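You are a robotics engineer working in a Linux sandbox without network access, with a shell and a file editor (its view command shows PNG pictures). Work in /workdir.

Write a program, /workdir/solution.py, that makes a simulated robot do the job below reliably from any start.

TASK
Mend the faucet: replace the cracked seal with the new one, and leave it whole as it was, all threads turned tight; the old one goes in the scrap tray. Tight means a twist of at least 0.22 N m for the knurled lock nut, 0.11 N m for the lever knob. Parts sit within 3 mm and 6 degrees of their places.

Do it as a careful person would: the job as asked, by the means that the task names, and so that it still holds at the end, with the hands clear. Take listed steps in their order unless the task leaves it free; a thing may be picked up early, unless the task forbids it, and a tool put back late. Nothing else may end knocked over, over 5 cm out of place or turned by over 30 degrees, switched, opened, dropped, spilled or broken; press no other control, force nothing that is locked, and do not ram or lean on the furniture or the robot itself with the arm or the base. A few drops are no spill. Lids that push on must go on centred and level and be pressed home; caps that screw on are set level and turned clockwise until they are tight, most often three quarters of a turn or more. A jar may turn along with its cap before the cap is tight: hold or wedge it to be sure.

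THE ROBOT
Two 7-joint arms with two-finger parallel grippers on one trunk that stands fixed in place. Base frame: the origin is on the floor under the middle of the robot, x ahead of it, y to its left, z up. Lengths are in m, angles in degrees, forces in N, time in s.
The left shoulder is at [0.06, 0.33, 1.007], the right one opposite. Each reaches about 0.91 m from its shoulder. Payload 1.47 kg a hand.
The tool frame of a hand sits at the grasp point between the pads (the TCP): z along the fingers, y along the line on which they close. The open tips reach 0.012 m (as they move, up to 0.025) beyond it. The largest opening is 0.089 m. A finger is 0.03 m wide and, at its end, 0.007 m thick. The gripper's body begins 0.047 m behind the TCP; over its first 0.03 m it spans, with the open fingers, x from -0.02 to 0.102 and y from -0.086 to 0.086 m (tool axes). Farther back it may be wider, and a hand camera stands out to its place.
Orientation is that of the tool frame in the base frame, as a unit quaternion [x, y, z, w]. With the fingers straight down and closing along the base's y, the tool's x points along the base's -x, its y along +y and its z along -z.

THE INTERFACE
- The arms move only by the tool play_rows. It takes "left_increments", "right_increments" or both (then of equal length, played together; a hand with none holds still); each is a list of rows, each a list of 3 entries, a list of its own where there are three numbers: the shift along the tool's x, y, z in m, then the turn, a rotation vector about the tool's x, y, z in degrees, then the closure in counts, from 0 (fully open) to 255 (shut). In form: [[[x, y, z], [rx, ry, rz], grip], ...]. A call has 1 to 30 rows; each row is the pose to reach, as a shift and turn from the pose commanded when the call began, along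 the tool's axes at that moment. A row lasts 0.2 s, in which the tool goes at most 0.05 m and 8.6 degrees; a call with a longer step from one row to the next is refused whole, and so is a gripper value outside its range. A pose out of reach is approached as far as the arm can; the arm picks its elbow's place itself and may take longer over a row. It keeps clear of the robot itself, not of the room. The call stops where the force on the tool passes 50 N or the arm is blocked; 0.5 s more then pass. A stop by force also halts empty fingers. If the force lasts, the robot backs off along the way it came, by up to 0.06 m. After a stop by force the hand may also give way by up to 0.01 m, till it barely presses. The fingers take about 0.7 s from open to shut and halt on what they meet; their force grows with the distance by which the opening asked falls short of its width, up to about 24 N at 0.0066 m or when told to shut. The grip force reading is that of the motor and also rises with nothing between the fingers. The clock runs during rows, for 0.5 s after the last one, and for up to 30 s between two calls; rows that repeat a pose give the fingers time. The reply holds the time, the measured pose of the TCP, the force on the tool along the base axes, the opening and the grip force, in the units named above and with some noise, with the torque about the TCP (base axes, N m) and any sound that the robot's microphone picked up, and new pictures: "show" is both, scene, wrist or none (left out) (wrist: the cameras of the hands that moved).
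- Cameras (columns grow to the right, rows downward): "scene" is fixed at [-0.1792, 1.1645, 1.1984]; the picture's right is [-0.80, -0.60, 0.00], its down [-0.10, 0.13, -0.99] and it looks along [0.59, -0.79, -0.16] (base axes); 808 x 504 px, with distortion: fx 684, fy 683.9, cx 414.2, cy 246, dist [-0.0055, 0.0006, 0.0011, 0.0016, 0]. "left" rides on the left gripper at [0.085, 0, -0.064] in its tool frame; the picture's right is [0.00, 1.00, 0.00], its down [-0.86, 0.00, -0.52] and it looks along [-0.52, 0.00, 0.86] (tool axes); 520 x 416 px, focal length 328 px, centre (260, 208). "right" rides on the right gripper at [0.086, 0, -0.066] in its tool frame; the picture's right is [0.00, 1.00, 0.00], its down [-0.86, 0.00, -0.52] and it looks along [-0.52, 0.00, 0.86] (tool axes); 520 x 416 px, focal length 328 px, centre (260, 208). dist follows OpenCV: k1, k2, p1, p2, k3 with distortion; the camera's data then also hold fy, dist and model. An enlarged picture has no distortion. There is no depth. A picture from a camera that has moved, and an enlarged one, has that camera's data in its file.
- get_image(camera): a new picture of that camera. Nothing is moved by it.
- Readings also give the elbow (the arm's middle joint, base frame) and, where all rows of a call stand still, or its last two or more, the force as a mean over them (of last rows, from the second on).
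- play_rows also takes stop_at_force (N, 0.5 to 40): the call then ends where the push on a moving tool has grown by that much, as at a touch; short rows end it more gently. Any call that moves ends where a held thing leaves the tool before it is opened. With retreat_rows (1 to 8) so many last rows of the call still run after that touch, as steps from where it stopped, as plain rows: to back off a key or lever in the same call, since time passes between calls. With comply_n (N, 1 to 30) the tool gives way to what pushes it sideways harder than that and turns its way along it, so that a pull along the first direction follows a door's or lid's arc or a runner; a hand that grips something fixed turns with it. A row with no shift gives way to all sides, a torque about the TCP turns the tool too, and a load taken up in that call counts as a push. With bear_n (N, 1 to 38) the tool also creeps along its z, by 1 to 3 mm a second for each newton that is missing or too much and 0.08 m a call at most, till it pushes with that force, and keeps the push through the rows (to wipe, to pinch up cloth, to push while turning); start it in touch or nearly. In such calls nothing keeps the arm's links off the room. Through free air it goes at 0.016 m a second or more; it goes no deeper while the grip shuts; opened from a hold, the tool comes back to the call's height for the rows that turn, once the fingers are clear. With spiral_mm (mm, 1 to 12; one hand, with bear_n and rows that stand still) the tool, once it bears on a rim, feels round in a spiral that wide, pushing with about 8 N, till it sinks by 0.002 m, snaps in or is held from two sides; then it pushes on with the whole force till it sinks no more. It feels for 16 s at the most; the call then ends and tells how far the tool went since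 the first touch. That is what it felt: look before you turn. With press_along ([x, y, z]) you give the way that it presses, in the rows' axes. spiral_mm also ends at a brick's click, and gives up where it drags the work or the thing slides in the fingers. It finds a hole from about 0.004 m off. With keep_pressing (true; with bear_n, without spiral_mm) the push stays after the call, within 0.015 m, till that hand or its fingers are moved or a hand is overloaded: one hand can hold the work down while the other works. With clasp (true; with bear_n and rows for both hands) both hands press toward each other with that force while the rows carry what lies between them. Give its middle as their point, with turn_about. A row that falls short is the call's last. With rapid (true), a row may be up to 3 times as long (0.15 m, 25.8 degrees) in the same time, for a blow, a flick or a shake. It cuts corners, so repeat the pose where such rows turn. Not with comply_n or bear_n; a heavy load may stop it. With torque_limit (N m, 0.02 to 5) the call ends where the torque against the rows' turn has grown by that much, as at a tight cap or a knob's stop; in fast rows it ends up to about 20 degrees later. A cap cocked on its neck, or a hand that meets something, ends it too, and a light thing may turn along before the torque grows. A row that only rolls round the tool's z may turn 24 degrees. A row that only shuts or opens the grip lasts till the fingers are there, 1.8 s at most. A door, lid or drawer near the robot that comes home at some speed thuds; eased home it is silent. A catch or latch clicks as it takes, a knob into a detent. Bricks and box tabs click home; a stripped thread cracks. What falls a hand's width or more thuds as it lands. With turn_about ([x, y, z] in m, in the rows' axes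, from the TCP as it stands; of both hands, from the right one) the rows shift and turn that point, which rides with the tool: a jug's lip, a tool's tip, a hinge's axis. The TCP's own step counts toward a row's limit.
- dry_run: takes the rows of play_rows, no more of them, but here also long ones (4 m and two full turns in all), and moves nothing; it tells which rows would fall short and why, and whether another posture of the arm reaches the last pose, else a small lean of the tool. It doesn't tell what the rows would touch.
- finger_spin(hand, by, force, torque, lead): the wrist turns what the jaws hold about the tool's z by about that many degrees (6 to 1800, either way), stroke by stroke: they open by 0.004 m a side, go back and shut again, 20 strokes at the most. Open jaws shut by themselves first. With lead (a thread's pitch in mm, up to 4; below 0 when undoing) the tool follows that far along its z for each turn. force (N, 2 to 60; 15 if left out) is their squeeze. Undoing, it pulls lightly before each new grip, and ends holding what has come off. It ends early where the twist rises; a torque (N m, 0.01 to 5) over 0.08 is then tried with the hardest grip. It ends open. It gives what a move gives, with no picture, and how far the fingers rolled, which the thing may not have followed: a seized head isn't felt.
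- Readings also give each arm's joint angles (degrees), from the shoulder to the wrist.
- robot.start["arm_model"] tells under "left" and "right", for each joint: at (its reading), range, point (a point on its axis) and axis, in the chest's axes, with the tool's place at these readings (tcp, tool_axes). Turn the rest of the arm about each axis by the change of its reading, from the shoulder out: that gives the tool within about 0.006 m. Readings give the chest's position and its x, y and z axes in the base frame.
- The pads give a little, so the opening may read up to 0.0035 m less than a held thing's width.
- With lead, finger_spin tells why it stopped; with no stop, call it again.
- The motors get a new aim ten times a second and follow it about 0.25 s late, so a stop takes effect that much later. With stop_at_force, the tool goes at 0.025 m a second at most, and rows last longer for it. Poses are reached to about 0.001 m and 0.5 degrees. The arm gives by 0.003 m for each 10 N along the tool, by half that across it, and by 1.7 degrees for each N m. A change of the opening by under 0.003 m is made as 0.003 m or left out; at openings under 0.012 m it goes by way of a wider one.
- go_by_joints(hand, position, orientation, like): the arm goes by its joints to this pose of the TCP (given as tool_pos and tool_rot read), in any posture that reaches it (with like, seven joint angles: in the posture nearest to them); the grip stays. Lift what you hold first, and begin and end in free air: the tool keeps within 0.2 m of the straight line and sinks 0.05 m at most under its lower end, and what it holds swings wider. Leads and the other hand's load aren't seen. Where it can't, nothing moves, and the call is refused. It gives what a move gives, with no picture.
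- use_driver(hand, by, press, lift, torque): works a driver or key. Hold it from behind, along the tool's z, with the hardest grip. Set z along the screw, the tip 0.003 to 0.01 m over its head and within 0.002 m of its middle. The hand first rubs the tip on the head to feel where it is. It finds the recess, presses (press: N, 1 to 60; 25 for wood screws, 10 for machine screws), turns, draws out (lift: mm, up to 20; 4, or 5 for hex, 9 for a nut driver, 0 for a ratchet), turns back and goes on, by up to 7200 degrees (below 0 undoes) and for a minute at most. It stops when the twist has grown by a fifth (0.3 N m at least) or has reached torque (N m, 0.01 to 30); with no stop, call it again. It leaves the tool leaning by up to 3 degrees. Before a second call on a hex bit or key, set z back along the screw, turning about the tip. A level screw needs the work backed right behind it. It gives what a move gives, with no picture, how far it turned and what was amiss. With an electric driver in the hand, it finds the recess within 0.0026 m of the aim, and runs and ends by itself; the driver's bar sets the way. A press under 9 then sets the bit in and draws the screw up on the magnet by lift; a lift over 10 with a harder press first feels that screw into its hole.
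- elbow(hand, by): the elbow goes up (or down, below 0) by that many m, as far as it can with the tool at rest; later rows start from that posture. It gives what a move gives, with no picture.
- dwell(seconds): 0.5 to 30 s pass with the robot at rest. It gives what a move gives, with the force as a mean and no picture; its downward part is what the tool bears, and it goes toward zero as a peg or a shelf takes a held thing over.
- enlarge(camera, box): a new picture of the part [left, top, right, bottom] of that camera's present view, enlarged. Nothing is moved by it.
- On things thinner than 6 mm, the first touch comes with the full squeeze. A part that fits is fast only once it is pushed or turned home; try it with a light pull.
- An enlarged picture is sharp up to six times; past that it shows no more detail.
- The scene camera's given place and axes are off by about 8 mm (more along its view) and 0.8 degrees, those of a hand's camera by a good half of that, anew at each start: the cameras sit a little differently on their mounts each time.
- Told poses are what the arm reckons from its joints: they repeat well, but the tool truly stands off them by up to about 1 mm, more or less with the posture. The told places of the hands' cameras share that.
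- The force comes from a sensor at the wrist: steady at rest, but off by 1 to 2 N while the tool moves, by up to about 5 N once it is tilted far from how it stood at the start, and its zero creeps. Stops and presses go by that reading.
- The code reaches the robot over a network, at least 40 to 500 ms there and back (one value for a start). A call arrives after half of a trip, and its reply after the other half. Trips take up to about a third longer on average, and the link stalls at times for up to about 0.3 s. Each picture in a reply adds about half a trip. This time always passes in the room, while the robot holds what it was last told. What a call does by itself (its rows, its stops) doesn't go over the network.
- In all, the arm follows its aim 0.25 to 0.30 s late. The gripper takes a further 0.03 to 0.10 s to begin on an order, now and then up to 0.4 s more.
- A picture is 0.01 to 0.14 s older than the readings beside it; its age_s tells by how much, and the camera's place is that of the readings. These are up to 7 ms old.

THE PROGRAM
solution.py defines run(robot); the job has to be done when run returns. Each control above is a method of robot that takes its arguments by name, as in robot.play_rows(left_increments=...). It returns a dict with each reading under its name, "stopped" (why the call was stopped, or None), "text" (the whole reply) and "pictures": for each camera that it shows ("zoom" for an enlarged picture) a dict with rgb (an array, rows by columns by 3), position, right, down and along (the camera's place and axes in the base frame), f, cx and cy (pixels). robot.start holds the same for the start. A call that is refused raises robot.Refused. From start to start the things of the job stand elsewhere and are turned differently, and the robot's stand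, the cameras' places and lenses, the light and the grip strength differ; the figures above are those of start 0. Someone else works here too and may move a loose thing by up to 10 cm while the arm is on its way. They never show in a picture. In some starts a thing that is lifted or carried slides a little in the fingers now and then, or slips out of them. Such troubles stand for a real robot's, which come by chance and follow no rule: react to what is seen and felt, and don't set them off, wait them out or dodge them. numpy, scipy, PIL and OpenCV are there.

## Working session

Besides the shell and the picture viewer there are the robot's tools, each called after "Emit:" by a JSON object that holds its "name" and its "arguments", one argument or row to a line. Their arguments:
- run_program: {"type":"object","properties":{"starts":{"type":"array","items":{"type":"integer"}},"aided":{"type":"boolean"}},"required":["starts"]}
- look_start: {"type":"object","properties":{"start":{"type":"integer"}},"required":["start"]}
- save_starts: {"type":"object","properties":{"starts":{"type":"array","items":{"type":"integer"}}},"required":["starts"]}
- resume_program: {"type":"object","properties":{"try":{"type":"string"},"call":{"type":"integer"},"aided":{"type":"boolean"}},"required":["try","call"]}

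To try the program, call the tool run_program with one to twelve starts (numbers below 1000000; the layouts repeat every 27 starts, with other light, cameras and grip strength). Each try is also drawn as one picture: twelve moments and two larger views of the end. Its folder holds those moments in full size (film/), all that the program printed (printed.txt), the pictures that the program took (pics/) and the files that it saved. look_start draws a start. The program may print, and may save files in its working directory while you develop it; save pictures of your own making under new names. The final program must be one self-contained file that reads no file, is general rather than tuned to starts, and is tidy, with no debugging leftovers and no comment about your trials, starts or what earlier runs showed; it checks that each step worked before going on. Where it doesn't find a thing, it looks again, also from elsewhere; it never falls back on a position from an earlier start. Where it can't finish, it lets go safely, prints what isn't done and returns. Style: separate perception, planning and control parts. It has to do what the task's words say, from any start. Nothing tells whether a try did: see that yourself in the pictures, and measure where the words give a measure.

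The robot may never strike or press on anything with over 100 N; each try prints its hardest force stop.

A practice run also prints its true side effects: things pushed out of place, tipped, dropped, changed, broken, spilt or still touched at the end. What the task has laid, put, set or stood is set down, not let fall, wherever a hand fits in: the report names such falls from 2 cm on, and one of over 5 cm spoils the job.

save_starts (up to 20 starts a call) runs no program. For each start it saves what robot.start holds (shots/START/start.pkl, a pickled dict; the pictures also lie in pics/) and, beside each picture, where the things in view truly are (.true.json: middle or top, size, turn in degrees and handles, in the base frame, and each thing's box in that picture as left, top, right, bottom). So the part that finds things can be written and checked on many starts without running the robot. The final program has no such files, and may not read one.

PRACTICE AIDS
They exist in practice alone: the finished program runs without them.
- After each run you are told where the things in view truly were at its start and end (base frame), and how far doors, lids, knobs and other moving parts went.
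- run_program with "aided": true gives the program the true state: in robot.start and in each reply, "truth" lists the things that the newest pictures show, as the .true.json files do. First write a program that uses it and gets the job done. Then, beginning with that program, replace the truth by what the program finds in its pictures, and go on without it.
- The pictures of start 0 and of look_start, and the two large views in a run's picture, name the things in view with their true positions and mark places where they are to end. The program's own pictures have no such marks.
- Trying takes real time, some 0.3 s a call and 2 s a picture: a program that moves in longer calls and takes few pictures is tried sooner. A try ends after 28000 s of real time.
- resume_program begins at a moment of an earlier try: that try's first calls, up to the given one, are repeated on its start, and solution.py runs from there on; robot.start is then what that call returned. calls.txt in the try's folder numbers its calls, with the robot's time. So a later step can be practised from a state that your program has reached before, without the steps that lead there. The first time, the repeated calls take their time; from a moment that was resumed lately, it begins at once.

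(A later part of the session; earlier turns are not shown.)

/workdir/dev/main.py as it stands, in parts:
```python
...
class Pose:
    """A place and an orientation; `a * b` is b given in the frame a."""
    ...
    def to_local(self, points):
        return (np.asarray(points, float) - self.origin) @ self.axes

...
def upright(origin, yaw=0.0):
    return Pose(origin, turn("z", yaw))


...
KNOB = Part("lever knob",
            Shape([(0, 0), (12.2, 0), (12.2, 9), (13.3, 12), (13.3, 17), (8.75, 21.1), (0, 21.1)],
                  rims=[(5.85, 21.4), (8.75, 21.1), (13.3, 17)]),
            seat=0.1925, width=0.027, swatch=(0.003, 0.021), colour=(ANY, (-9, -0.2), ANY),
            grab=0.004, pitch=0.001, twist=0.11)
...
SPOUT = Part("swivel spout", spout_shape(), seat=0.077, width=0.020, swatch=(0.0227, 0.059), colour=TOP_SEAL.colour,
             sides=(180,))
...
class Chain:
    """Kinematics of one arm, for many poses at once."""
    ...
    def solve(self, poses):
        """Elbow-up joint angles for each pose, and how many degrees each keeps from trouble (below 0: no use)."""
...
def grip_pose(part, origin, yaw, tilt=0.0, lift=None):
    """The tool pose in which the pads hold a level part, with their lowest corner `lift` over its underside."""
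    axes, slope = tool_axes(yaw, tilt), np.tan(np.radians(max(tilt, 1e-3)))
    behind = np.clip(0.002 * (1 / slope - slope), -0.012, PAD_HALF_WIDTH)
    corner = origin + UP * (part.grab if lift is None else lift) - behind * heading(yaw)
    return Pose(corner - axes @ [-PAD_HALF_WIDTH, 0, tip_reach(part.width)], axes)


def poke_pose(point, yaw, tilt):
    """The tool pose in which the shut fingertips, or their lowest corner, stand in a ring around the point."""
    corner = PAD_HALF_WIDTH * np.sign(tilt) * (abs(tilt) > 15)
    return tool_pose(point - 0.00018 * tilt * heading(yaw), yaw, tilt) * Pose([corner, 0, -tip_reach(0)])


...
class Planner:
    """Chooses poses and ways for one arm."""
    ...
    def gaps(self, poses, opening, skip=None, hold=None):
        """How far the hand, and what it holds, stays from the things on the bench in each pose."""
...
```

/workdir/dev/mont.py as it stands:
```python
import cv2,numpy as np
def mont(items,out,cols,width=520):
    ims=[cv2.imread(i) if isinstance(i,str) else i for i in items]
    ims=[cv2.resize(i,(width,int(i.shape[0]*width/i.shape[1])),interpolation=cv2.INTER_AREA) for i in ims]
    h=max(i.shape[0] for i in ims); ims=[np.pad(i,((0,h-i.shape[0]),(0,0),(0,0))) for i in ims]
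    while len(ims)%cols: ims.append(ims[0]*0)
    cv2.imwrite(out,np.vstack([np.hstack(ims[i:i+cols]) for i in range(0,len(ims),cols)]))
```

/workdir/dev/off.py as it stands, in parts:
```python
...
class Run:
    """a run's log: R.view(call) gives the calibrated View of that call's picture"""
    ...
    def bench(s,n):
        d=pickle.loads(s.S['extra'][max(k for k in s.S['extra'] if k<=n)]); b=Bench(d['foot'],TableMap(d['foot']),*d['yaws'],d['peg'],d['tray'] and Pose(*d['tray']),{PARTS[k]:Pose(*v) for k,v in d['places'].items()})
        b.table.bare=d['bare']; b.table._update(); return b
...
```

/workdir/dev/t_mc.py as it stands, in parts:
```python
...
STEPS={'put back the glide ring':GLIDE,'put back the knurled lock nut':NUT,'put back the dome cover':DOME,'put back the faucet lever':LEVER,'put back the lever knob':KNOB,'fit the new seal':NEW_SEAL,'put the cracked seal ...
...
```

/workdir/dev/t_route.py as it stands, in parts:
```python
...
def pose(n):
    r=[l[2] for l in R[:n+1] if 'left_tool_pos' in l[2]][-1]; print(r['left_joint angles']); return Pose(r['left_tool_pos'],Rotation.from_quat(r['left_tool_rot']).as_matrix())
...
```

View /tmp/m1.png

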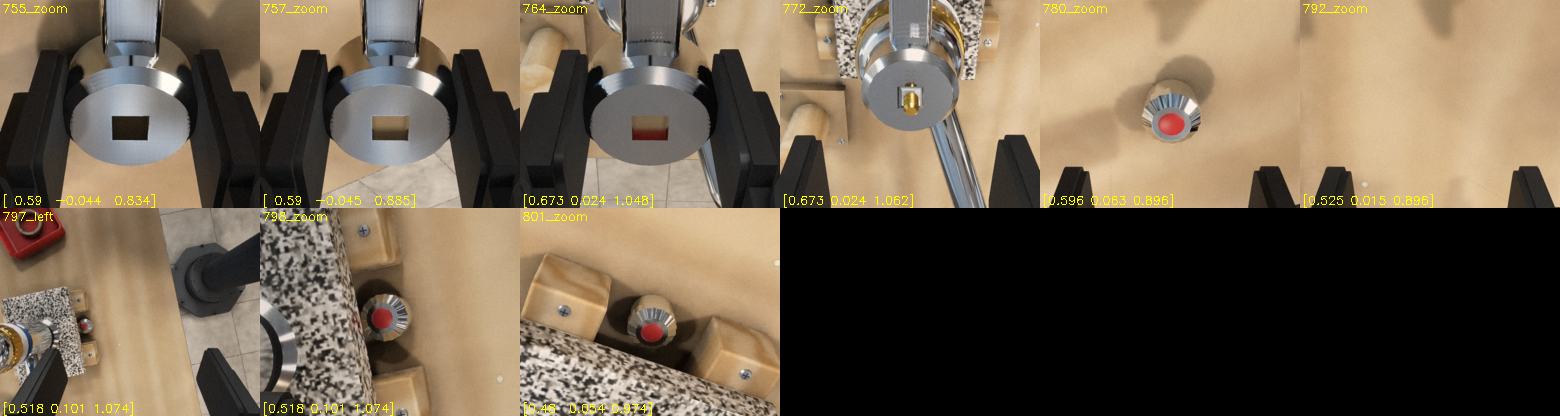

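```bash
cd /workdir/dev; cat t_mc.py; cat mkres.py; cat exp_res.py; cat harness.py; nproc
```

```text
"""planner Monte Carlo with a kinematic stand-in for the arm: t_mc.py kind first count"""
from off import *
import sys,types,traceback,collections,time
from multiprocessing import Pool
NAMES=sorted(d.split('/')[-2] for k in ('054','057','063','071') for d in glob.glob(f'/workdir/runs/{k}_*/log.pkl'))
RUNS={}
class FakeArm(Arm):
    def __init__(s,chain,cam,pose,world):
        s.chain,s.camera,s.aim,s.pose,s.world=chain,cam,pose,pose,world; s.width,s.squeeze,s.lost_at,s.stop_reason=FULL_OPENING,5,None,''; s.joints=np.zeros(7); s.force=np.zeros(3); s.worst=99
    def _to(s,goal):
        m=s.chain.solve(s.chain.line(s.aim,goal,(.25,.5,.75,1)))[1]
        if m[-1]==-99 and s.chain.solve([goal.shifted(-.012*unit(goal.origin-s.chain.shoulder))])[1][0]==-99: s.world['unreach'].append((goal.origin.round(3),tool_angles(goal.axes).round(),traceback.extract_stack()[-4].name))
        s.aim=s.pose=goal
    def move(s,goal,step=0,slack=0): s._to(goal)
    def feel(s,goal,force,step=0):
        s._to(goal); return False
    def jaws(s,o):
        s.width=max(o,s.world['width']) if o<=SOFT_GRIP else o
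    def lift_elbow(s): pass
    def play(s,path,**k): s._to(path[-1])
    def look(s): return types.SimpleNamespace(tool=s.aim,pose=s.aim)
    def look_at(s,*a): return s.look()
class FakeHand(Hand):
    def measure(s,*a): return Fit(s.hold.pose,1)
    def _pick_out(s,part,view,point):
        w=s.arm.world
        if span(point,w['pose'].origin)>.17: return None
        if near:=s.planner.viewpoint(w['pose'].origin,.19,slanted=True):
            s.go(near); s.bench.places[w['form']]=w['pose']; return w['form']
    def tip_over(s):
        super().tip_over(); s.arm.world['form']=s.arm.world['part']
    def release(s,opening=None):
        super().release(opening); s.arm.world['pose']=upright(at_height(s.left_at.origin,s.bench.foot[2]),s.left_at.yaw); s.arm.world['ev'].append('set')
    def _draw_out(s,part):
        r=super()._draw_out(part)
        if r: s.arm.world['pose']=s.bench.places[part]; s.arm.world['ev'].append('drag')
        return r
    def pass_over(s,part):
        s.arm.world['ev'].append('pass'); return super().pass_over(part)
    def find_tray(s):
        for _ in s._sweep(s.bench.tray.origin,.36): return s.bench.tray
class FakeRepair(Repair):
    def spout_error(s,yaw):
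        s.stand_back(s.bench.places[SPOUT].origin); s.arm.world['ev'].append('look'); return wrap(s.bench.places[SPOUT].yaw-yaw)
    def lay_aside(s,part,near):
        w=s.arm.world; keep=dict(w); seat=s.bench.places.pop(part); yaw=s.lever_side() if part is LEVER else s.outward; s.over_post(yaw)
        pose=upright(at_height(seat.origin,s.clear),seat.yaw if part is LEVER else yaw); s.arm.move(grip_pose(part,pose.origin,yaw)); s.arm.width=part.width
        s.hand.hold=Hold(part,s.arm.aim.inverse()*pose,part.width); w['width']=part.width; s.hand.set_down(); w.update(keep)
    def lock_spout(s): s.put_back(NUT)
    def put_back(s,part):
        w=s.arm.world; keep=dict(w); w.update(pose=s.bench.places[part],width=part.width)
        s.hand.fetch(part,upright(at_height(s.bench.foot,s.clear),s.bench.lever_yaw if part is LEVER else s.outward+30*bool(part.pitch))); s.hand.hold=None; s.bench.places[part]=s.bench.seat(part); w.update(keep)
STEPS={'put back the glide ring':GLIDE,'put back the knurled lock nut':NUT,'put back the dome cover':DOME,'put back the faucet lever':LEVER,'put back the lever knob':KNOB,'fit the new seal':NEW_SEAL,'put the cracked seal in the scrap tray':OLD_SEAL}
def scenario(a,show=False):
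    kind,seed=a; rng=np.random.default_rng(seed)
    while True:
        name=NAMES[rng.integers(len(NAMES))]; R=RUNS.get(name) or RUNS.setdefault(name,Run(name))
        calls={pickle.loads(v)['step']:k for k,v in R.S['extra'].items()}
        step={'seal':'fit the new seal','tray':'put the cracked seal in the scrap tray'}.get(kind) or list(STEPS)[rng.integers(7)]
        if step in calls: break
    b=R.bench(calls[step]); b.table.revise=lambda *a:None; part=STEPS[step]; st=R.log[0][2]
    chest=Pose(st['chest position'],np.array(st['chest axes']).T); form=part
    old=b.places.pop(part,None)
    for _ in range(999):
        if kind=='tray':
            p=b.tray.shifted(rng.uniform(.03,.1)*heading(rng.uniform(0,360))); keep,b.tray=b.tray,None
            ok=clearance(np.array([[[*p.origin,.065]]]),b.blocks())[0]>0 and np.mean(b.table.room_at(circle(p,.05,0))>0)+np.mean(np.linalg.norm(circle(p,.05,0)-keep.origin,axis=1)<.075)>.9; b.tray=p if ok else keep
            pose=p
        else:
            centre=old.origin if kind=='seal' and old else b.foot
            pose=upright(at_height(centre+(rng.uniform(.03,.1) if kind=='seal' else rng.uniform(.07,.25))*heading(rng.uniform(0,360)),b.foot[2]),rng.uniform(-180,180))
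            if kind=='drop' and part in FALLEN and rng.random()<.25: form=FALLEN[part][rng.integers(len(FALLEN[part]))]
            else: form=part
            balls=placed(part_balls(form),[pose])*[1,1,0,1]
            blocks=b.blocks(SPOUT)
            ok=clearance(balls,blocks)[0]>-.002 and (b.table.surrounds(pose.origin) or span(pose.origin,b.foot)<.15) and span(pose.origin,[.06,.33])<.83
        if ok: break
    world=dict(pose=pose,form=form,part=part,width=part.width if not part.rubber else .04,ev=[],unreach=[])
    chains=[Chain(st['arm_model'][s],chest) for s in (R.side,'right' if R.side=='left' else 'left')]
    idle_cam=HandCamera(pic(R.dir+'/pics/000_right.png'),Pose(st['right_tool_pos'],Rotation.from_quat(st['right_tool_rot']).as_matrix()))
    arm=FakeArm(chains[0],R.cam,tool_pose(b.foot+UP*.26,chains[0].outward(b.foot)),world); R.cam.error=.001; idle=FakeArm(chains[1],idle_cam,chains[1].waiting_pose(),world)
    main.Hand=FakeHand; main.find_lying=lambda *a,**k:world['pose']; main.shows_tray=lambda *a:True
    rep=FakeRepair(arm,idle,b); hand=rep.hand; t=time.time(); res='ok'
    try:
        if part is OLD_SEAL:
            if kind=='tray':
                yaw=rep.planner.steep_yaw()
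                def lift(yaw):
                    arm.aim=arm.pose=tool_pose(b.foot+UP*.255,yaw,42); hand.hold=Hold(OLD_SEAL,Pose([-0.005,0,0.017],tool_axes(0,25).T),.03); arm.width=.03; return True
                rep.lift_old_seal=lift
            else: hand.find(part,pose.origin)
            rep.scrap_old_seal()
        else:
            hand.find(part,(old or pose).origin)
            yaw=b.lever_yaw if part is LEVER else rep.planner.steep_yaw() if part is NEW_SEAL else rep.outward+30*bool(part.pitch)
            hand.fetch(part,upright(at_height(b.foot,rep.clear),yaw))
    except Failure as e:
        res=str(e).replace(form.name,'X').replace(part.name,'X')+' @'+'>'.join(f.name for f in traceback.extract_tb(e.__traceback__)[1:-1])
        if show: traceback.print_exc()
    return dict(seed=seed,name=name,res=res,form=form.name,at=pose.origin[:2].round(3),local=upright(b.foot,b.yaw).to_local(pose.origin)[:2].round(3),ev=world['ev'],unreach=world['unreach'],t=time.time()-t,**(dict(rep=rep) if show else {}))
if __name__=='__main__':
    kind,first,count=sys.argv[1],int(sys.argv[2]),int(sys.argv[3])
    with Pool(2) as p: out=p.map(scenario,[(kind,s) for s in range(first,first+count)],4)
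    pickle.dump(out,open(f'/tmp/mc_{kind}.pkl','wb'))
    print(kind,len(out),'mean t',np.mean([o['t'] for o in out]).round(1),'unreach',sum(bool(o['unreach']) for o in out),collections.Counter(tuple(o['ev']) for o in out).most_common(6))
    for res,n in collections.Counter(o['res'] for o in out).most_common():
        print(n,res)
        if res!='ok':
            for o in [o for o in out if o['res']==res][:7]: print('     ',o['seed'],o['form'],o['at'],o['local'],o['ev'])
"""mkres.py run call: writes res_state.py (state of that run at the last step boundary <= call) for resume experiments"""
import sys,pickle,base64,glob,zlib
d=glob.glob(f'/workdir/runs/{sys.argv[1]}')[0]; call=int(sys.argv[2]); S=pickle.load(open(d+'/log.pkl','rb'))
start=S['log'][0][2]
if 'arm_model' not in start: raise SystemExit('resumed run')
start={k:v for k,v in start.items() if k!='truth'}
k=max(k for k in S['extra'] if k<=call); state=pickle.loads(S['extra'][k])
grip=[l[1]['left_increments'][-1][2] for l in S['log'][:call+1] if 'left_increments' in l[1]][-1]
blob=base64.b64encode(zlib.compress(pickle.dumps((start,state,grip)))).decode()
open('res_state.py','w').write('''
def restore(robot):
    import pickle,base64,zlib,types
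    start,d,grip=pickle.loads(zlib.decompress(base64.b64decode(%r)))
    for p in start['pictures'].values(): p['rgb']=np.zeros((416,520,3),np.uint8)
    arm=Arm(types.SimpleNamespace(start=start),d['side']); arm.robot=robot; arm.grip=grip
    arm.camera.mount=Pose(*d['mount']); arm.camera.wood=d['wood']
    arm.rest(); arm._resync()
    PARTS={p.name:p for p in (KNOB,LEVER,DOME,NUT,GLIDE,TOP_SEAL,OLD_SEAL,NEW_SEAL,SPOUT)}
    b=Bench(d['foot'],TableMap(d['foot']),*d['yaws'],d['peg'],d['tray'] and Pose(*d['tray']),{PARTS[k]:Pose(*v) for k,v in d['places'].items()})
    b.table.bare=d['bare']; b.table._update()
    idle=Arm(types.SimpleNamespace(start=start),"right"); idle.robot=robot; idle.camera.wood=d["wood"]; idle.rest(); idle._resync()
    repair=Repair(arm,idle,b); steps=repair.steps()
    return repair,steps[[s[0] for s in steps].index(d['step']):]
def play_steps(steps):
    for name,step,*arguments in steps:
        trace('=====',name); step(*arguments)
'''%blob)
print(d,'step',state['step'],'from call',k,'grip',grip)

def restore(robot):
    import pickle,base64,zlib,types
    start,d,grip=pickle.loads(zlib.decompress(base64.b64decode('eJztnQt8FNW9x2dIgoBgsaWUFtD0462NjyCiUBR0QrkwuQQC6rVFCo2b7IQNLLtxs0tApUUL4eFCe2VofdyrfoqKWC5awAqYMqlFCJdyG3mIQBUECQgiWKDtRah3dud1ZubMzJn3LszvozA75/X7f89zZmOcXbh0Z3csq1l0SfqKhmS8vp4K05VpPEmTGK90tyhVm6xKxuPRqvp4Az2JLiGJ3Xv2n513YT1JtC5JNk/5yXmS+Ouum4c+92kLBWZPxJPZ7EJVJHGav5DujKses+PzFReodJdsudp4oobi2lj/dEbPSHkZ/g6VvpJvI/FQis885+GPyFU9HiEJmr8QSlHpr2YzT07UscElqhrrwskITRK/e+upLYceH5a+mmu2LjaZTeRaF5vmE6fE62LJ4lBscpTiwi+7Z3NtRmRLGe+xZcia2zIiyybs5e/0u42/80D6T6y2ky0PXsheCKFS0ep4I+f+5Ye/8otfvvU0SXyA3/nksqL7SOJs4vXiTc++TKWvStRNjijx71n5UNfVS4+TTMvaO8Z3r65k8a/bsKX7thvk+QX+AmSJPyPckTBdyRWUOkDFXeRCpbsKrUg9oAQPVP01LrdWF3yVb1nWB+Lw41PVnVDZled622j+4nahEx4Q7vQWOmH8HXy3hBYIY4irF+iFVzOd8FQrybz/WByL7E+zvfCnms+HFU9kqdZEqIZkMdsBdcm6eCybn/nWoEMn+gwvBYd33x6Hm3f+iO1hLn9oBmc2W73I/kZFOSqbLNxVzRFK1hmquURR6U71dTXJVIJtKzOPixpqqBiVvewkGk73jKWm1c/sV1UTT1D9pqWiybpQIhGaSae7ViWomnisIZlI1STpJXS6KJuTTl8RC3NZltAV2Fx6OF5Nz6PvpUsq8IqCuXSkX7oonJxZT2WKdKgdTC+Yz6UWpPGhdGVl5agvWWX/qMCSdPWC4b3Ord+38CJ1gOi0ss+E8JAtzCubK763YNhFgmaT00XZ7qAjpZH+mdYiA8C27mRLXzfqkZ/dMrqdGNBY+u1rz7YzAohs6cJwvDGmU7jwaLrkZLd2puNjS4c/ET3CrO4XW4Y3v8twTYei8dhkndIDTw0eQSa2Eu+9M+322W+2EluPEC8e2PgZVxqvpcmyuQ9yg7VDzQz208zD2VHHfprJfoq18Gm1mU9zq7i0wnBdAyzcIq7Nkg3/1rXDTfOmM6EB9/e/ccVw4paM4aJ7idLhfU4cGj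SBkIVfNC0epqJ0umMiFK4LsRdFoclUVQM7x14u7JVZoVMCX/mo0A75/MkTLXdct4NY0/WhlU/sb2F2Nh/u0XfrGcS+Kh93oVfDnmre5GniyW0/LWdmjWGQ+mrsazQ1v+YEcf4nU5qTS8Yz27pv2bBu0UECra+E3BdWfL5jTPWDDF9btunIv5NlyRlgT9WXCZ8yfTOFX3JEessXjT0wJDwhlS7MrNjI8NYv6ni6Z3kb8WL9XV32LGslnh96865n2lHh8XGL8LhIytDg3X1s78rzE08Iw4UJDzkwdtGvUOEJublBdx/D12YN3q9jv8rgS6XSnUOJaVXcEGURRn6W4dghlOT30tZzb/984g3sXvrUPSfmXrOO3UtX9cjsJexe+j6fBNtLSzJpFIuT3RMoYZFtoQ5yq2MZf5FdPFsm8Wtm2aTZwF143k5C3toXDPP+sEXIW6aXl3VZn9m+xK1g1TouVGL3NZmraxVbgUHy7G03/Pi53p1J4sPdf351+3NzSOLP1b9bNesH07jkl6Nnr/12aSNJ/OXCuPKep68giXfveXzFkis/4pJ3/HB509vXPyYWIol9y0/91+rSq5CSd783uOmBUefYg98zHVLfGXklSexK3rf4zJgpbJCFoRl14nYn7lPiBXMaDOIz1lrHRewJctdrY7vNGYMrYtzMNUoyB+mRDY/t+QvJHM+cb378HJfcLiD4+LOaaxd2LiCZtky2/eeyyUw7N/RI4sjW7I5MMtu4EcSXHpX++uinqtiLs6ff/9e2HuLmy5UWT0sjWYfsuQrcajs2ROvC3Ka+gBOVLkjW1CuPxb/Mnm1I4p1mfFms32oq3Tl7IgMPBAIPkhi+4sb+9w8IiS1zLoW70sGB90PJznTCXYkvlYpUZ+bZcu6Y1OWu+mV7urDHpBHZ0cQek17hplXZA+O4ilt6l/B3xg/m52BoPldXZEVuz6zIauWcYvTnlEby/Buf7r+x20mS2ffI6n++M20SO2nWtD06540PuORX+6zsdOv1n7BHw59ue/LOG9ghseP3QwddfXsRl7wzO1h/QDKb9/acd1OHruykGbJ94CvjZyIlS6f55X3bn9l1MzsnCo+zQ3QMG95bmtOJAKcTc6J554S589hV98DxNZNf+L/O8vCYd67+z4Opv10kmR2ZQfPFUXb+DSQePfkfES75Y/aZ4/pvvE0SxzIPccxvSeL3/Mk3a/BYZmqdnc/ONmHibMzMug4f8qWF2XbshV+UHuzWm2TGzGLKWVBc8m3C6B7PPytKAzWyCZhHkc0KGv/9m+fvf/Yuktj0wS3fen5jIxVpVc2ce4sy8+sWkuAb4fyKd8WZwzdtaCiVSmU2p8KGJFVPp7+ZDE2liuO1tcXJCFVcG0rVUMniKDWdStBsFnYdoPmDQbow82xDV8zJnMRSMa3d/Xvyg3JkCPSYfF/lxU4rpr9B/PEfo3cVt1HM3tdnXLNz7OvcJqyut6KgiY6cXzC8vNPeLd99qHIcceHM/3531egTzMhj+Nc6rD7ItK1a2PLFl6eIDQXPdkh/MJFounrIzA8Pj2W2rduaem3FRGLt4l/vvPjbg8zakhkD2XLZo0ITG1JjPB7WCIRtrlcGWM9/tmWPKf8y8H/kB9LC2nhci0Km8EsbOjdvX/oxMWdE86eDF79JtG4qXxhZe5Q7phRWhxKUuvCYosw/TVmM1beCzxuPwp43vv/NLjgWKFCgQIECBQoUKFCgQIECBQoUKFCgQIECBQoUKFCgS1I4HnwdiGUZOEoiL7ByYWO8U44B5igE5+pyTdmewoUhwN243BgIFMTIrTDAtQZPXsyFjLJR40LsOG6BAs7/q67atjuvhAuSPpmtAMbACk0/BYwEq97lRfgp5oQ3u0J3wUcuTghFitEcUSXlwiAwtg0pIEATF0qVTLZv3rdDsuQZDBwevjWo3su6Y60KLFHAhRXGSgw2ZNmvLCMKA+Nas0PJ2+OBvl0NJ8pM0ikJBQSiI2fj1GkM06OgYgDJIi0EXA67MwL3diKIfhAYaMbGTWAAApJ0XXk6EYBQ4U7ldjVzgbsZGgPNKIVmvQhfYVdjQ0diAObQyYVEwYCQO5LahHqUu9EJBsiNDoEbOFA//uwK8lUdjMcIgRg+EgPIMQw61jwJXx2XYm9TH1p1IGAiBCMGqsOoLFwvEUCjgu38SBQwYNoYMNAoLrXg/eOCyg6UCCIEczuDBgPIPc8hQNdJvRIQFg5A8JMBjkujUcOl0dnSEQpeMoB6Vj8HS9nFYrLSxqdOdAieI5CahVCAQlD1GfjkYZmBrIUceXuAq54RgKyQ4mKKZQZSvX69QzLRUep+wsWZYY+BUI13YUMEulHuDPLBKhGR/WWXgbwh/yU8PavHvthnQOfJ02xRyCEIuLDcQSGAWw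TKgdoUhdyR5AZCQfxTYdsJBjlEATAD2Qq4P8BNUSx0qUFQP+ACieKKiPCI7TMEyxXyZuCuZPdwcHXISQhWKQgP+FlP+hAcngs5CAEzgOD8XHADgjXhiuDUydxdkIajFHIBBBA5tG+kHpP+clhehgsX4EPDktPnxNyDIPOBYMkFBv5TUBoxcOQKA98hYLC3jshZLyEOyH7cY5AbIKSJoO3FZQbQl1g5gQaQ6wxg+3NOHCMkecAA9qrfn2A15AmD3ApZJW8Y5DYFrxgov+bwK16YPGMAvuJSMvFXniMQIPgXsko+MBBa9iNcqPxgYHhu81reI5Ca9jxYuLxCkMsQ/ESQK0ujbwhy6KHBRwbQ237IZwaWKTiJzy8EmF4aqnNbkcOs5BsDDPLlqcV6fEdgOwTM7iabEwx8XhtzA4G/FPxnIN7xNG4NMx4ygKVBWXkivxkobnoXONSNV/Fj8GEg3Pckak07fiCAfQfuSdxafjxioJOsR849uc3AYF+UJ9g7PNo5dXsMQSdRt5x7ciJE/Z/p0WtR34wX8UOatYJAOK6jQUBH4AoFtEOreQTSM4vwI286kZhi4MKPv0J+ds4wRhQEshaMfghGMwWxDbvCVYPBkIFuDkz1U26Q/CoTxnDcpICr/kt98wyUo1n3aUD3jKRdyl0IJhnADOGyKQJbZYzsQ5P0G3VSyhqNAoYNbRkOiEEd89o/H2VgxHEMJpqGTm/5FeQXyWlah6zKaD4chiCrDqFtTQZcPThsqdVe+Gxt0U5icIqBfGbAaoa3Z92E09E7wUD8zZzqr860LZvYEryAYJeBdFBW16/btplFyTUK+od8XQcQT5YYSEdsnyhYnAsaB0FTxsRiliDo0zULAe1XhaG4wmDetKwq+ZmE4BgAwbVDCLInUAQGiuUEE0aDTwxM/posTUfgyU/bn7hs2G7VSQSCJ6cYQA+Mmu3JXh36RsDi8UDLlHgJ3tOBYLM5hxg4MhfA4CSu+u3mCgEnHPFRC2uiVCfkStEmZIPNWwRG1evcl68JKAwcjRwwY1OQMNGtmjyfOBq43IenEGy8xHI8dGs2kMzhmh+49oCWpddaxkPCnfAFJ3ail9xJp15Z9VrNYmD8aG25JlsMAHe40WagThOK2/4Fx/bkAAHp8RMhbAwcL8pafGLg0HOj9MYewSpwnpTFb2AmxxlgwJcMwDkZ7lsIWtm0oZmcZsDVI9UIVA1tEcOl+XPJMMBV317pMADerhsyUEyYHGYgvkZSxQr9r7dwXGNNgMwOTECW8+sBfByAbSg/yR43gTrUCDyQQwwMPIOJQrRGBtyMWunOYQZaS4D8A66g4icCJxnAfHNrAg72ungle/PkFwHH3ivre5fdl19qQXA3bphBBxHgyimhjEf16Ayz4XLMckNOC4NsAuJbRkyVCt0j83oQ8AEoIQgX6rUQzAaYcTtqVdtuCd4Wpv2WVTQD3nUhYmjj7hCAbhLSnICf+7TouSx3GGh0OC5bGCBd7u6ZWEsuMdAYCkoIsBzeQ3CNATfB1e2p2lXd9yJsuScXBYsIF9cDRV7ptscEIK9znOagCEoIEpqRv/KeAcyQgwwUM4IPV69Jfxi4OyXAuKTPkDx+QVC5c5eCEGlOMYC+0XELA/fooPy/ZajzeX5KMHqZYRSXlUL6jWE+QLBOwSI5g4Hgbfhi4BYpWCokYDCo1Y9naAsUlFU4AUBRr4eyRAFaiX0CwPDyKHqZf5PhaNRiXMxEvT68ZDcVjmYtNqWo0+XIIfZNxKNTi1MQ/FkZzewR2vU4xUCo0rWoIeYht8wRMCxlhYGHrxXgXWBs1eoOgc7Ay0mh0QfoVhFKWYTgnaAGDK0Kp2bEYpYZePiyXd2kte5ynoGX3ziIH+S3dYzi8uzapewwUGxadsLUl9YxzcAo/EsFhxnIbLpKQd6WnIL6tbg8pxqN0xDE50pUWg7LwCj/hlY+HhxnIHxTo35r7ZEMnMLGgvMMBAgOxmVOBk4ht51mIKL2fBQoV0cTO5VzDHDFTzdJBxOvtk3AimEn2FsS9KrFZcu0+KdnhwegcaQmhUXcJAEjvooDDO7ty2hzFHB3GECO5WBrrgn4qkjDiLIAl1v4ywwC09HAH1icl8V3neISbo6BWQgKi24Jt0JBCsoMA/RVDlf87bZw8xTAnrXAwMdXi5qyQkEqaZaBTz+jZSDRI/cJqQhY0iQD48ciH5+ZzFswzSBnIch8mvEARojCQJoERhAUraBbsiiVUwy1SVk5VAY4ZGU0asRCVOYkM2qmOUWEqONAIobciIWozAkyCkwXRDk3YtLpl8ON1pwXDJSR2CiJwEAaMKhT3IOBYB0BZAShjQPpnInciFlnJmUxfnhp/ZGggIX6KOA+A/u7DugRkYHJaW7lqdNHoTJQ9y6AR1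2rR3ukQ0KGoHw/YDhELh0KiqyQ/ldnU+bIA6EzgH4HmE/9rS10BuAvEhBSLw0GehC0SmCy50rPnLoo8xAw2cvNSxyCbiHp0n2L7ssCAuwSCV2SNQiXmHQYXD4gXB4HeQISQkB+QLZXuQOVeCA3l4O8WVvUCGwPBODttH1/nkhjGNixD7yht+fNM2lMBQv2VQ9cecNAA4IlBsATFpZfD1dODQRcAcHhNdZdwRZFiwzAl095xcDU9zi6D5aykeD0Zuu2TJwPtPMA5fNwIEgQ9LKoLiCVyD86YMxLITAwDEm1Odr05LkQGJj+yhPLNxAIDEzuFvyqYMeU10KYDPm1yFlRvi3kLslRCHkK1NmRkJ8MnJXiKeqylOz54TJVsMRiwUDISNxtL2cI4lC4vCHk7TkhUKBAgQIFChQoUKBAgQIFChQoUKBAgQIFChQoUKBAgQIFujy19KMi7oJO0tXpwpmhxgaabBk59Itpkzr1IlvIytv/+tL6IrKsZmr5g1vHtM6j0wX11GQ6UhrpX4HNpSMD5tH30iUVeEUB++H8guG9nk/P6D1s1GFi5daz4S/PtBGtm8oXRtYeJbj6k4nQTJ3C4Z9/suYfE44TVfdUbt3ft4UBC0NKVRQ0ZcuV97lm0O6WBe1E6d3vnQm/2c4I0fGfCSFdi8KXWZ3KttNEpzvWR0M1VAM9iy5Jd60NpWqoZHGUmk4ldKy/tKFz8/alHxNzRjR/Onjxm8ShM995LTbwpKH17dE/vPDwF0eIv38/cbR02FHRIv+ZEdL527MVf/M6LVjvEo5Po4pr4ubM3jU+tHjj258amhUa0x9Txum82e5TY6lElAoXR+M1U4tjqaQJy9GBTTQx3nPLXSZH68JUcaIupjcJlGZPnRs3aO5Vnpvt2tBYN52KFjfUx02xfb/P43ffetNxQ7vjv/HJ4GVfP8l8vm9H029e3ydOO/4zIaQj2u0UoxqLG6hQVMfqhpU7xy4+eoR44sWOP3rjcCuBukI4TLZLdjkonhqLV+uYHXX4lb5tIz4i2h6ff90aagHyctZ0/VWvvtvzOHFhdLeey+cdEk3xnxkhHc1sKlUxZx7d7/8BG8K1rA==')))
    for p in start['pictures'].values(): p['rgb']=np.zeros((416,520,3),np.uint8)
    arm=Arm(types.SimpleNamespace(start=start),d['side']); arm.robot=robot; arm.grip=grip
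    arm.camera.mount=Pose(*d['mount']); arm.camera.wood=d['wood']
    arm.rest(); arm._resync()
    PARTS={p.name:p for p in (KNOB,LEVER,DOME,NUT,GLIDE,TOP_SEAL,OLD_SEAL,NEW_SEAL,SPOUT)}
    b=Bench(d['foot'],TableMap(d['foot']),*d['yaws'],d['peg'],d['tray'] and Pose(*d['tray']),{PARTS[k]:Pose(*v) for k,v in d['places'].items()})
    b.table.bare=d['bare']; b.table._update()
    idle=Arm(types.SimpleNamespace(start=start),"right"); idle.robot=robot; idle.camera.wood=d["wood"]; idle.rest(); idle._resync()
    repair=Repair(arm,idle,b); steps=repair.steps()
    return repair,steps[[s[0] for s in steps].index(d['step']):]
def play_steps(steps):
    for name,step,*arguments in steps:
        trace('=====',name); step(*arguments)

def run(robot):
    repair, steps = restore(robot)
    play_steps(steps[:2])

# ---------------- dev harness ----------------
import pickle as _pickle, traceback as _tb, time as _time
np.set_printoptions(precision=4,suppress=True,linewidth=200,legacy='1.25')
_S={'n':0,'t':0,'seen':{},'log':[],'extra':{}}
def _fmt(x):
    if isinstance(x,Pose): return f'<{x.origin.round(4)} yaw {x.yaw:.1f} lean {x.lean:.1f}>'
    if isinstance(x,(float,np.floating)): return f'{x:.4g}'
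    return str(x)
_F=open('trace.txt','w',buffering=1)
def _p(*a): print(*a,file=_F)
def _save():
    b,a=_R[0].bench,_R[0].arm
    _S['extra'][_S['n']]=_pickle.dumps(dict(step=_S['step'],side=a.side,grip=a.grip,mount=(a.camera.mount.origin,a.camera.mount.axes),wood=a.camera.wood,foot=b.foot,bare=b.table.bare,
        yaws=(b.yaw,b.lever_yaw,b.spout_yaw),peg=b.peg,tray=b.tray and (b.tray.origin,b.tray.axes),places={k.name:(v.origin,v.axes) for k,v in b.places.items()}))
    _pickle.dump(_S,open('log.pkl','wb'))
_R=[]; _steps=Repair.steps
def _st(s): _R[:]=[s]; return _steps(s)
Repair.steps=_st
def trace(*a):
    if a[0] is None: return
    if a[0]=='=====': _S['step']=a[1]; _save()
    _p(f"[{_S['n']} {_S['t']:.0f}s]",*[_fmt(x) for x in a])
class _Rec:
    def __init__(s,r): s._r=r; s.start=r.start; s.Refused=r.Refused; s._note('start',{},r.start)
    def _note(s,name,k,r):
        _S['t']=r.get('t',_S['t'])
        _S['log'].append((name,k,{a:({c:{x:y for x,y in p.items() if x!='rgb'} for c,p in b.items()} if a=='pictures' else b) for a,b in r.items() if a!='text' or name=='finger_spin'}))
        for t in r.get('truth') or []:
            if t['name']=='scrap tray' and 'top' in t or not any(w in t['name'] for w in ('seal','spout','glide','dome','lever','nut','tray','leaflet')): continue
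            v=np.array([*t.get('centre',t.get('top')),t.get('yaw',0)/1000*(t['name'] in('swivel spout','faucet lever')),t.get('tilt',0)/1000]); o=_S['seen'].get(t['name'])
            if r.get('pictures') and (o is None or np.abs(v-o).max()>.0005):
                _S['seen'][t['name']]=v; _p(f"      TRUE {t['name']} {v[:3]} yaw {t.get('yaw')} tilt {t.get('tilt')}")
        if r.get('stopped') and 'changed by as much' not in r['stopped'] and 'touch' not in r['stopped']: _p(f"      STOP[{_S['n']}] {r['stopped'][:150]}")
        if 'heard' in r.get('text',''): _p('      SOUND',[l for l in r['text'].split('\n') if 'heard' in l])
    def __getattr__(s,name):
        f=getattr(s._r,name)
        def call(**k):
            r=f(**k); _S['n']+=1; s._note(name,k,r); return r
        return call
_run=run
def run(robot):
    t0=_time.time()
    try: _run(_Rec(robot))
    except Exception: print(_tb.format_exc()[-700:]); _p(_tb.format_exc())
    _pickle.dump(_S,open('log.pkl','wb')); print('calls',_S['n'],'pics',sum(bool(l[2].get('pictures')) for l in _S['log']),'sim',_S['t'],'real',round(_time.time()-t0),'cpu',round(_time.process_time()))
_measure=Hand.measure
def _m(s,*a,**k):
    fit=_measure(s,*a,**k); pose=s.hold.pose
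    trace('held', s.hold.part.name, fit.pose.origin, 'change', (pose.inverse() * fit.pose).origin * 1000, Rotation.from_matrix((pose.inverse() * fit.pose).axes).as_rotvec(degrees=True).round(1), fit.score, 'world', s.arm.pose * fit.pose)
    return fit
Hand.measure=_m
2
```

```bash
cd /workdir/dev; python3 - <<'E'
s=open('t_mc.py').read()
s=s.replace("""rng.uniform(.03,.1) if kind=='seal' else rng.uniform(.07,.25))""","""rng.uniform(.03,.1) if kind=='seal' else np.sqrt(rng.uniform(.055**2,.135**2)) if kind=='near' else rng.uniform(.07,.25))""")
s=s.replace("""            blocks=b.blocks(SPOUT)
""","""            blocks=b.blocks(SPOUT)
            if kind=='near':
                if np.all(np.abs(upright(b.foot,b.yaw).to_local(pose.origin)[:2])<(.075,.055)): ok=False; continue
                blocks=blocks[1:]
""")
s=s.replace("""list(STEPS)[rng.integers(7)]""","""list(STEPS)[rng.integers(6 if kind=='near' else 7)]""")
s=s.replace("s.joints=np.zeros(7)","s.joints=np.zeros(7); s.robot=types.SimpleNamespace(Refused=KeyError)")
s=s.replace("[:7]: print","[:30]: print")
open('t_mc.py','w').write(s)
E
time timeout 560 python3 t_mc.py near 0 200
```

```text
near 200 mean t 2.1 unreach 0 [((), 90), (('set',), 41), (('drag', 'set'), 22), (('drag',), 15), (('look', 'look', 'set', 'look', 'look'), 9), (('pass',), 8)]
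192 ok
8 the X cannot be got at @fetch>take>_hover>pass_over>pass_over
      40 lever knob [0.752 0.121] [0.106 0.048] ['pass']
      52 faucet lever [0.748 0.141] [0.089 0.059] ['pass']
      57 lever knob [0.698 0.009] [ 0.098 -0.021] ['pass']
      80 lever knob [0.726 0.173] [-0.013  0.056] ['pass']
      92 faucet lever [0.607 0.121] [ 0.004 -0.055] ['pass']
      106 new seal [0.687 0.205] [0.001 0.06 ] ['pass']
      163 lever knob [0.743 0.103] [0.113 0.028] ['pass']
      177 dome cover [0.809 0.252] [0.008 0.089] ['pass']
real	3m33.804s
user	6m47.692s
sys	0m5.158s
```

```bash
cd /workdir/dev; cat > t1.py <<'E'
from off import *
R=Run('081_start4041'); st=R.log[0][2]
calls={pickle.loads(v)['step']:k for k,v in R.S['extra'].items()}
b=R.bench(calls['put back the lever knob']); b.places.pop(KNOB)
chest=Pose(st['chest position'],np.array(st['chest axes']).T)
o=np.array([.608,.108,.74])
for side in ('left','right'):
    ch=Chain(st['arm_model'][side],chest); P=Planner(ch,R.cam,b)
    for yaw in (-15,0,15):
        poses=[grip_pose(KNOB,o,yaw,t) for t in (45,55,65,75)]
        J,m=ch.solve(poses); print(side,yaw,m.round(),J[:,5].round(),(P.gaps(poses,.036,KNOB)*1000).round(1))
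    for off in (.006,.011):
      for yaw in (-90,90,0):
        ts=(25,35,45,55,65,75)
        poses=[poke_pose(o+[-off,0,.021],yaw,t) for t in ts]
        J,m=ch.solve(poses); print('  poke',off,yaw,m.round(),(P.gaps(poses,0,KNOB)*1000).round(1))
E
python3 t1.py
```

```text
left -15 [ -54.  -71.  -87. -101.] [-34. -51. -67. -81.] [-7.  -5.  -5.  -8.1]
left 0 [ -1.   4.  -5. -11.] [19. 32. 47. 63.] [-5.  -4.2 -4.  -8.1]
left 15 [ 9. 13.  4. -3.] [29. 39. 52. 65.] [-7.  -5.  -6.2 -8.1]
  poke 0.006 -90 [21. 25. 32. 23. 17. 12.] [-29.3 -37.9 -53.1 -62.7 -62.5 -60.4]
  poke 0.006 90 [ 28.  25.  23.  12. -99. -99.] [ -9.9  -9.9  -9.8  -9.8 -10.5 -10.5]
  poke 0.006 0 [ -7.  -9.  -1.   5.  -4. -11.] [-24.5  -3.7   1.6   7.3  13.3   8.8]
  poke 0.011 -90 [20. 25. 31. 23. 16. 12.] [-24.8 -33.2 -51.2 -58.9 -57.8 -57.4]
  poke 0.011 90 [ 28.  24.  23.  15. -99. -99.] [-6.3 -4.9 -4.8 -5.4 -5.5 -9. ]
  poke 0.011 0 [ -7.  -9.  -1.   5.  -5. -11.] [-19.8   1.3   6.6  12.3  18.3   8.8]
right -15 [23. 29. 25. 19.] [43. 49. 57. 67.] [-7.  -5.  -5.  -8.1]
right 0 [10. 17. 17.  9.] [30. 37. 47. 58.] [-5.  -4.2 -4.  -8.1]
right 15 [-3.  5.  7. -1.] [17. 25. 38. 52.] [-7.  -5.  -6.2 -8.1]
  poke 0.006 -90 [-99. -99. -99. -99. -99. -99.] [-29.3 -37.9 -53.1 -62.7 -62.5 -60.4]
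  poke 0.006 90 [20. 19. 21. 28. 24. 17.] [ -9.9  -9.9  -9.8  -9.8 -10.5 -10.5]
  poke 0.006 0 [12.  8. 10. 17. 17.  9.] [-24.5  -3.7   1.6   7.3  13.3   8.8]
  poke 0.011 -90 [-99. -99. -99. -99. -99. -99.] [-24.8 -33.2 -51.2 -58.9 -57.8 -57.4]
  poke 0.011 90 [20. 18. 21. 28. 23. 16.] [-6.3 -4.9 -4.8 -5.4 -5.5 -9. ]
  poke 0.011 0 [12.  8. 11. 18. 17.  9.] [-19.8   1.3   6.6  12.3  18.3   8.8]
```

```bash
cd /workdir; cmp solution.py dev/final_v080.py && echo same_as_final; diff -rq dev/src dev/src_v080 && echo src_same; wc -l solution.py dev/src/*.py; ls; ls -d */083* 2>/dev/null | head -20
```

```text
same_as_final
src_same
  2413 solution.py
   130 dev/src/a_base.py
   213 dev/src/b_shapes.py
   441 dev/src/c_perception.py
   427 dev/src/d_planning.py
   140 dev/src/e_control.py
  1112 dev/src/f_job.py
  4876 total
dev
pics
runs
shots
solution.py
start0
runs/083_start4060
runs/083_start4061
runs/083_start4062
runs/083_start4063
runs/083_start4064
runs/083_start4065
runs/083_start4066
runs/083_start4067
runs/083_start4068
runs/083_start4069
runs/083_start4070
runs/083_start4071
```

```bash
cd /workdir/runs; ls 083_start4065 083_start4065/film | head -40; for s in 4060 4061 4062 4063 4064 4065 4066 4067 4068 4069 4070 4071; do echo "== $s $(wc -l < 083_start$s/calls.txt) calls; $(ls 083_start$s/pics | grep -c png) pics"; tail -n 3 083_start$s/printed.txt | cut -c1-200; done; head -5 083_start4065/calls.txt | cut -c1-250
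```

```text
083_start4065:
calls.txt
film
film.png
pics
printed.txt
solution.py

083_start4065/film:
00_0s.png
01_55s.png
02_103s.png
03_165s.png
04_260s.png
05_403s.png
06_555s.png
07_723s.png
08_892s.png
09_1102s.png
10_1399s.png
11_1688s.png
== 4060 776 calls; 92 pics
The faucet is mended.
== 4061 682 calls; 78 pics
The faucet is mended.
== 4062 690 calls; 81 pics
The faucet is mended.
== 4063 764 calls; 91 pics
The faucet is mended.
== 4064 708 calls; 83 pics
The faucet is mended.
== 4065 860 calls; 96 pics
The faucet is mended.
== 4066 921 calls; 117 pics
The faucet is mended.
== 4067 733 calls; 87 pics
The faucet is mended.
== 4068 741 calls; 85 pics
Stopped: the lever knob cannot be got at. Not done: put back the lever knob; take the hand clear.
== 4069 703 calls; 81 pics
The faucet is mended.
== 4070 698 calls; 78 pics
The faucet is mended.
== 4071 692 calls; 78 pics
The faucet is mended.
1 0.3 s get_image
2 4.0 s go_by_joints
3 7.5 s go_by_joints
4 7.7 s get_image
5 9.7 s play_rows
```

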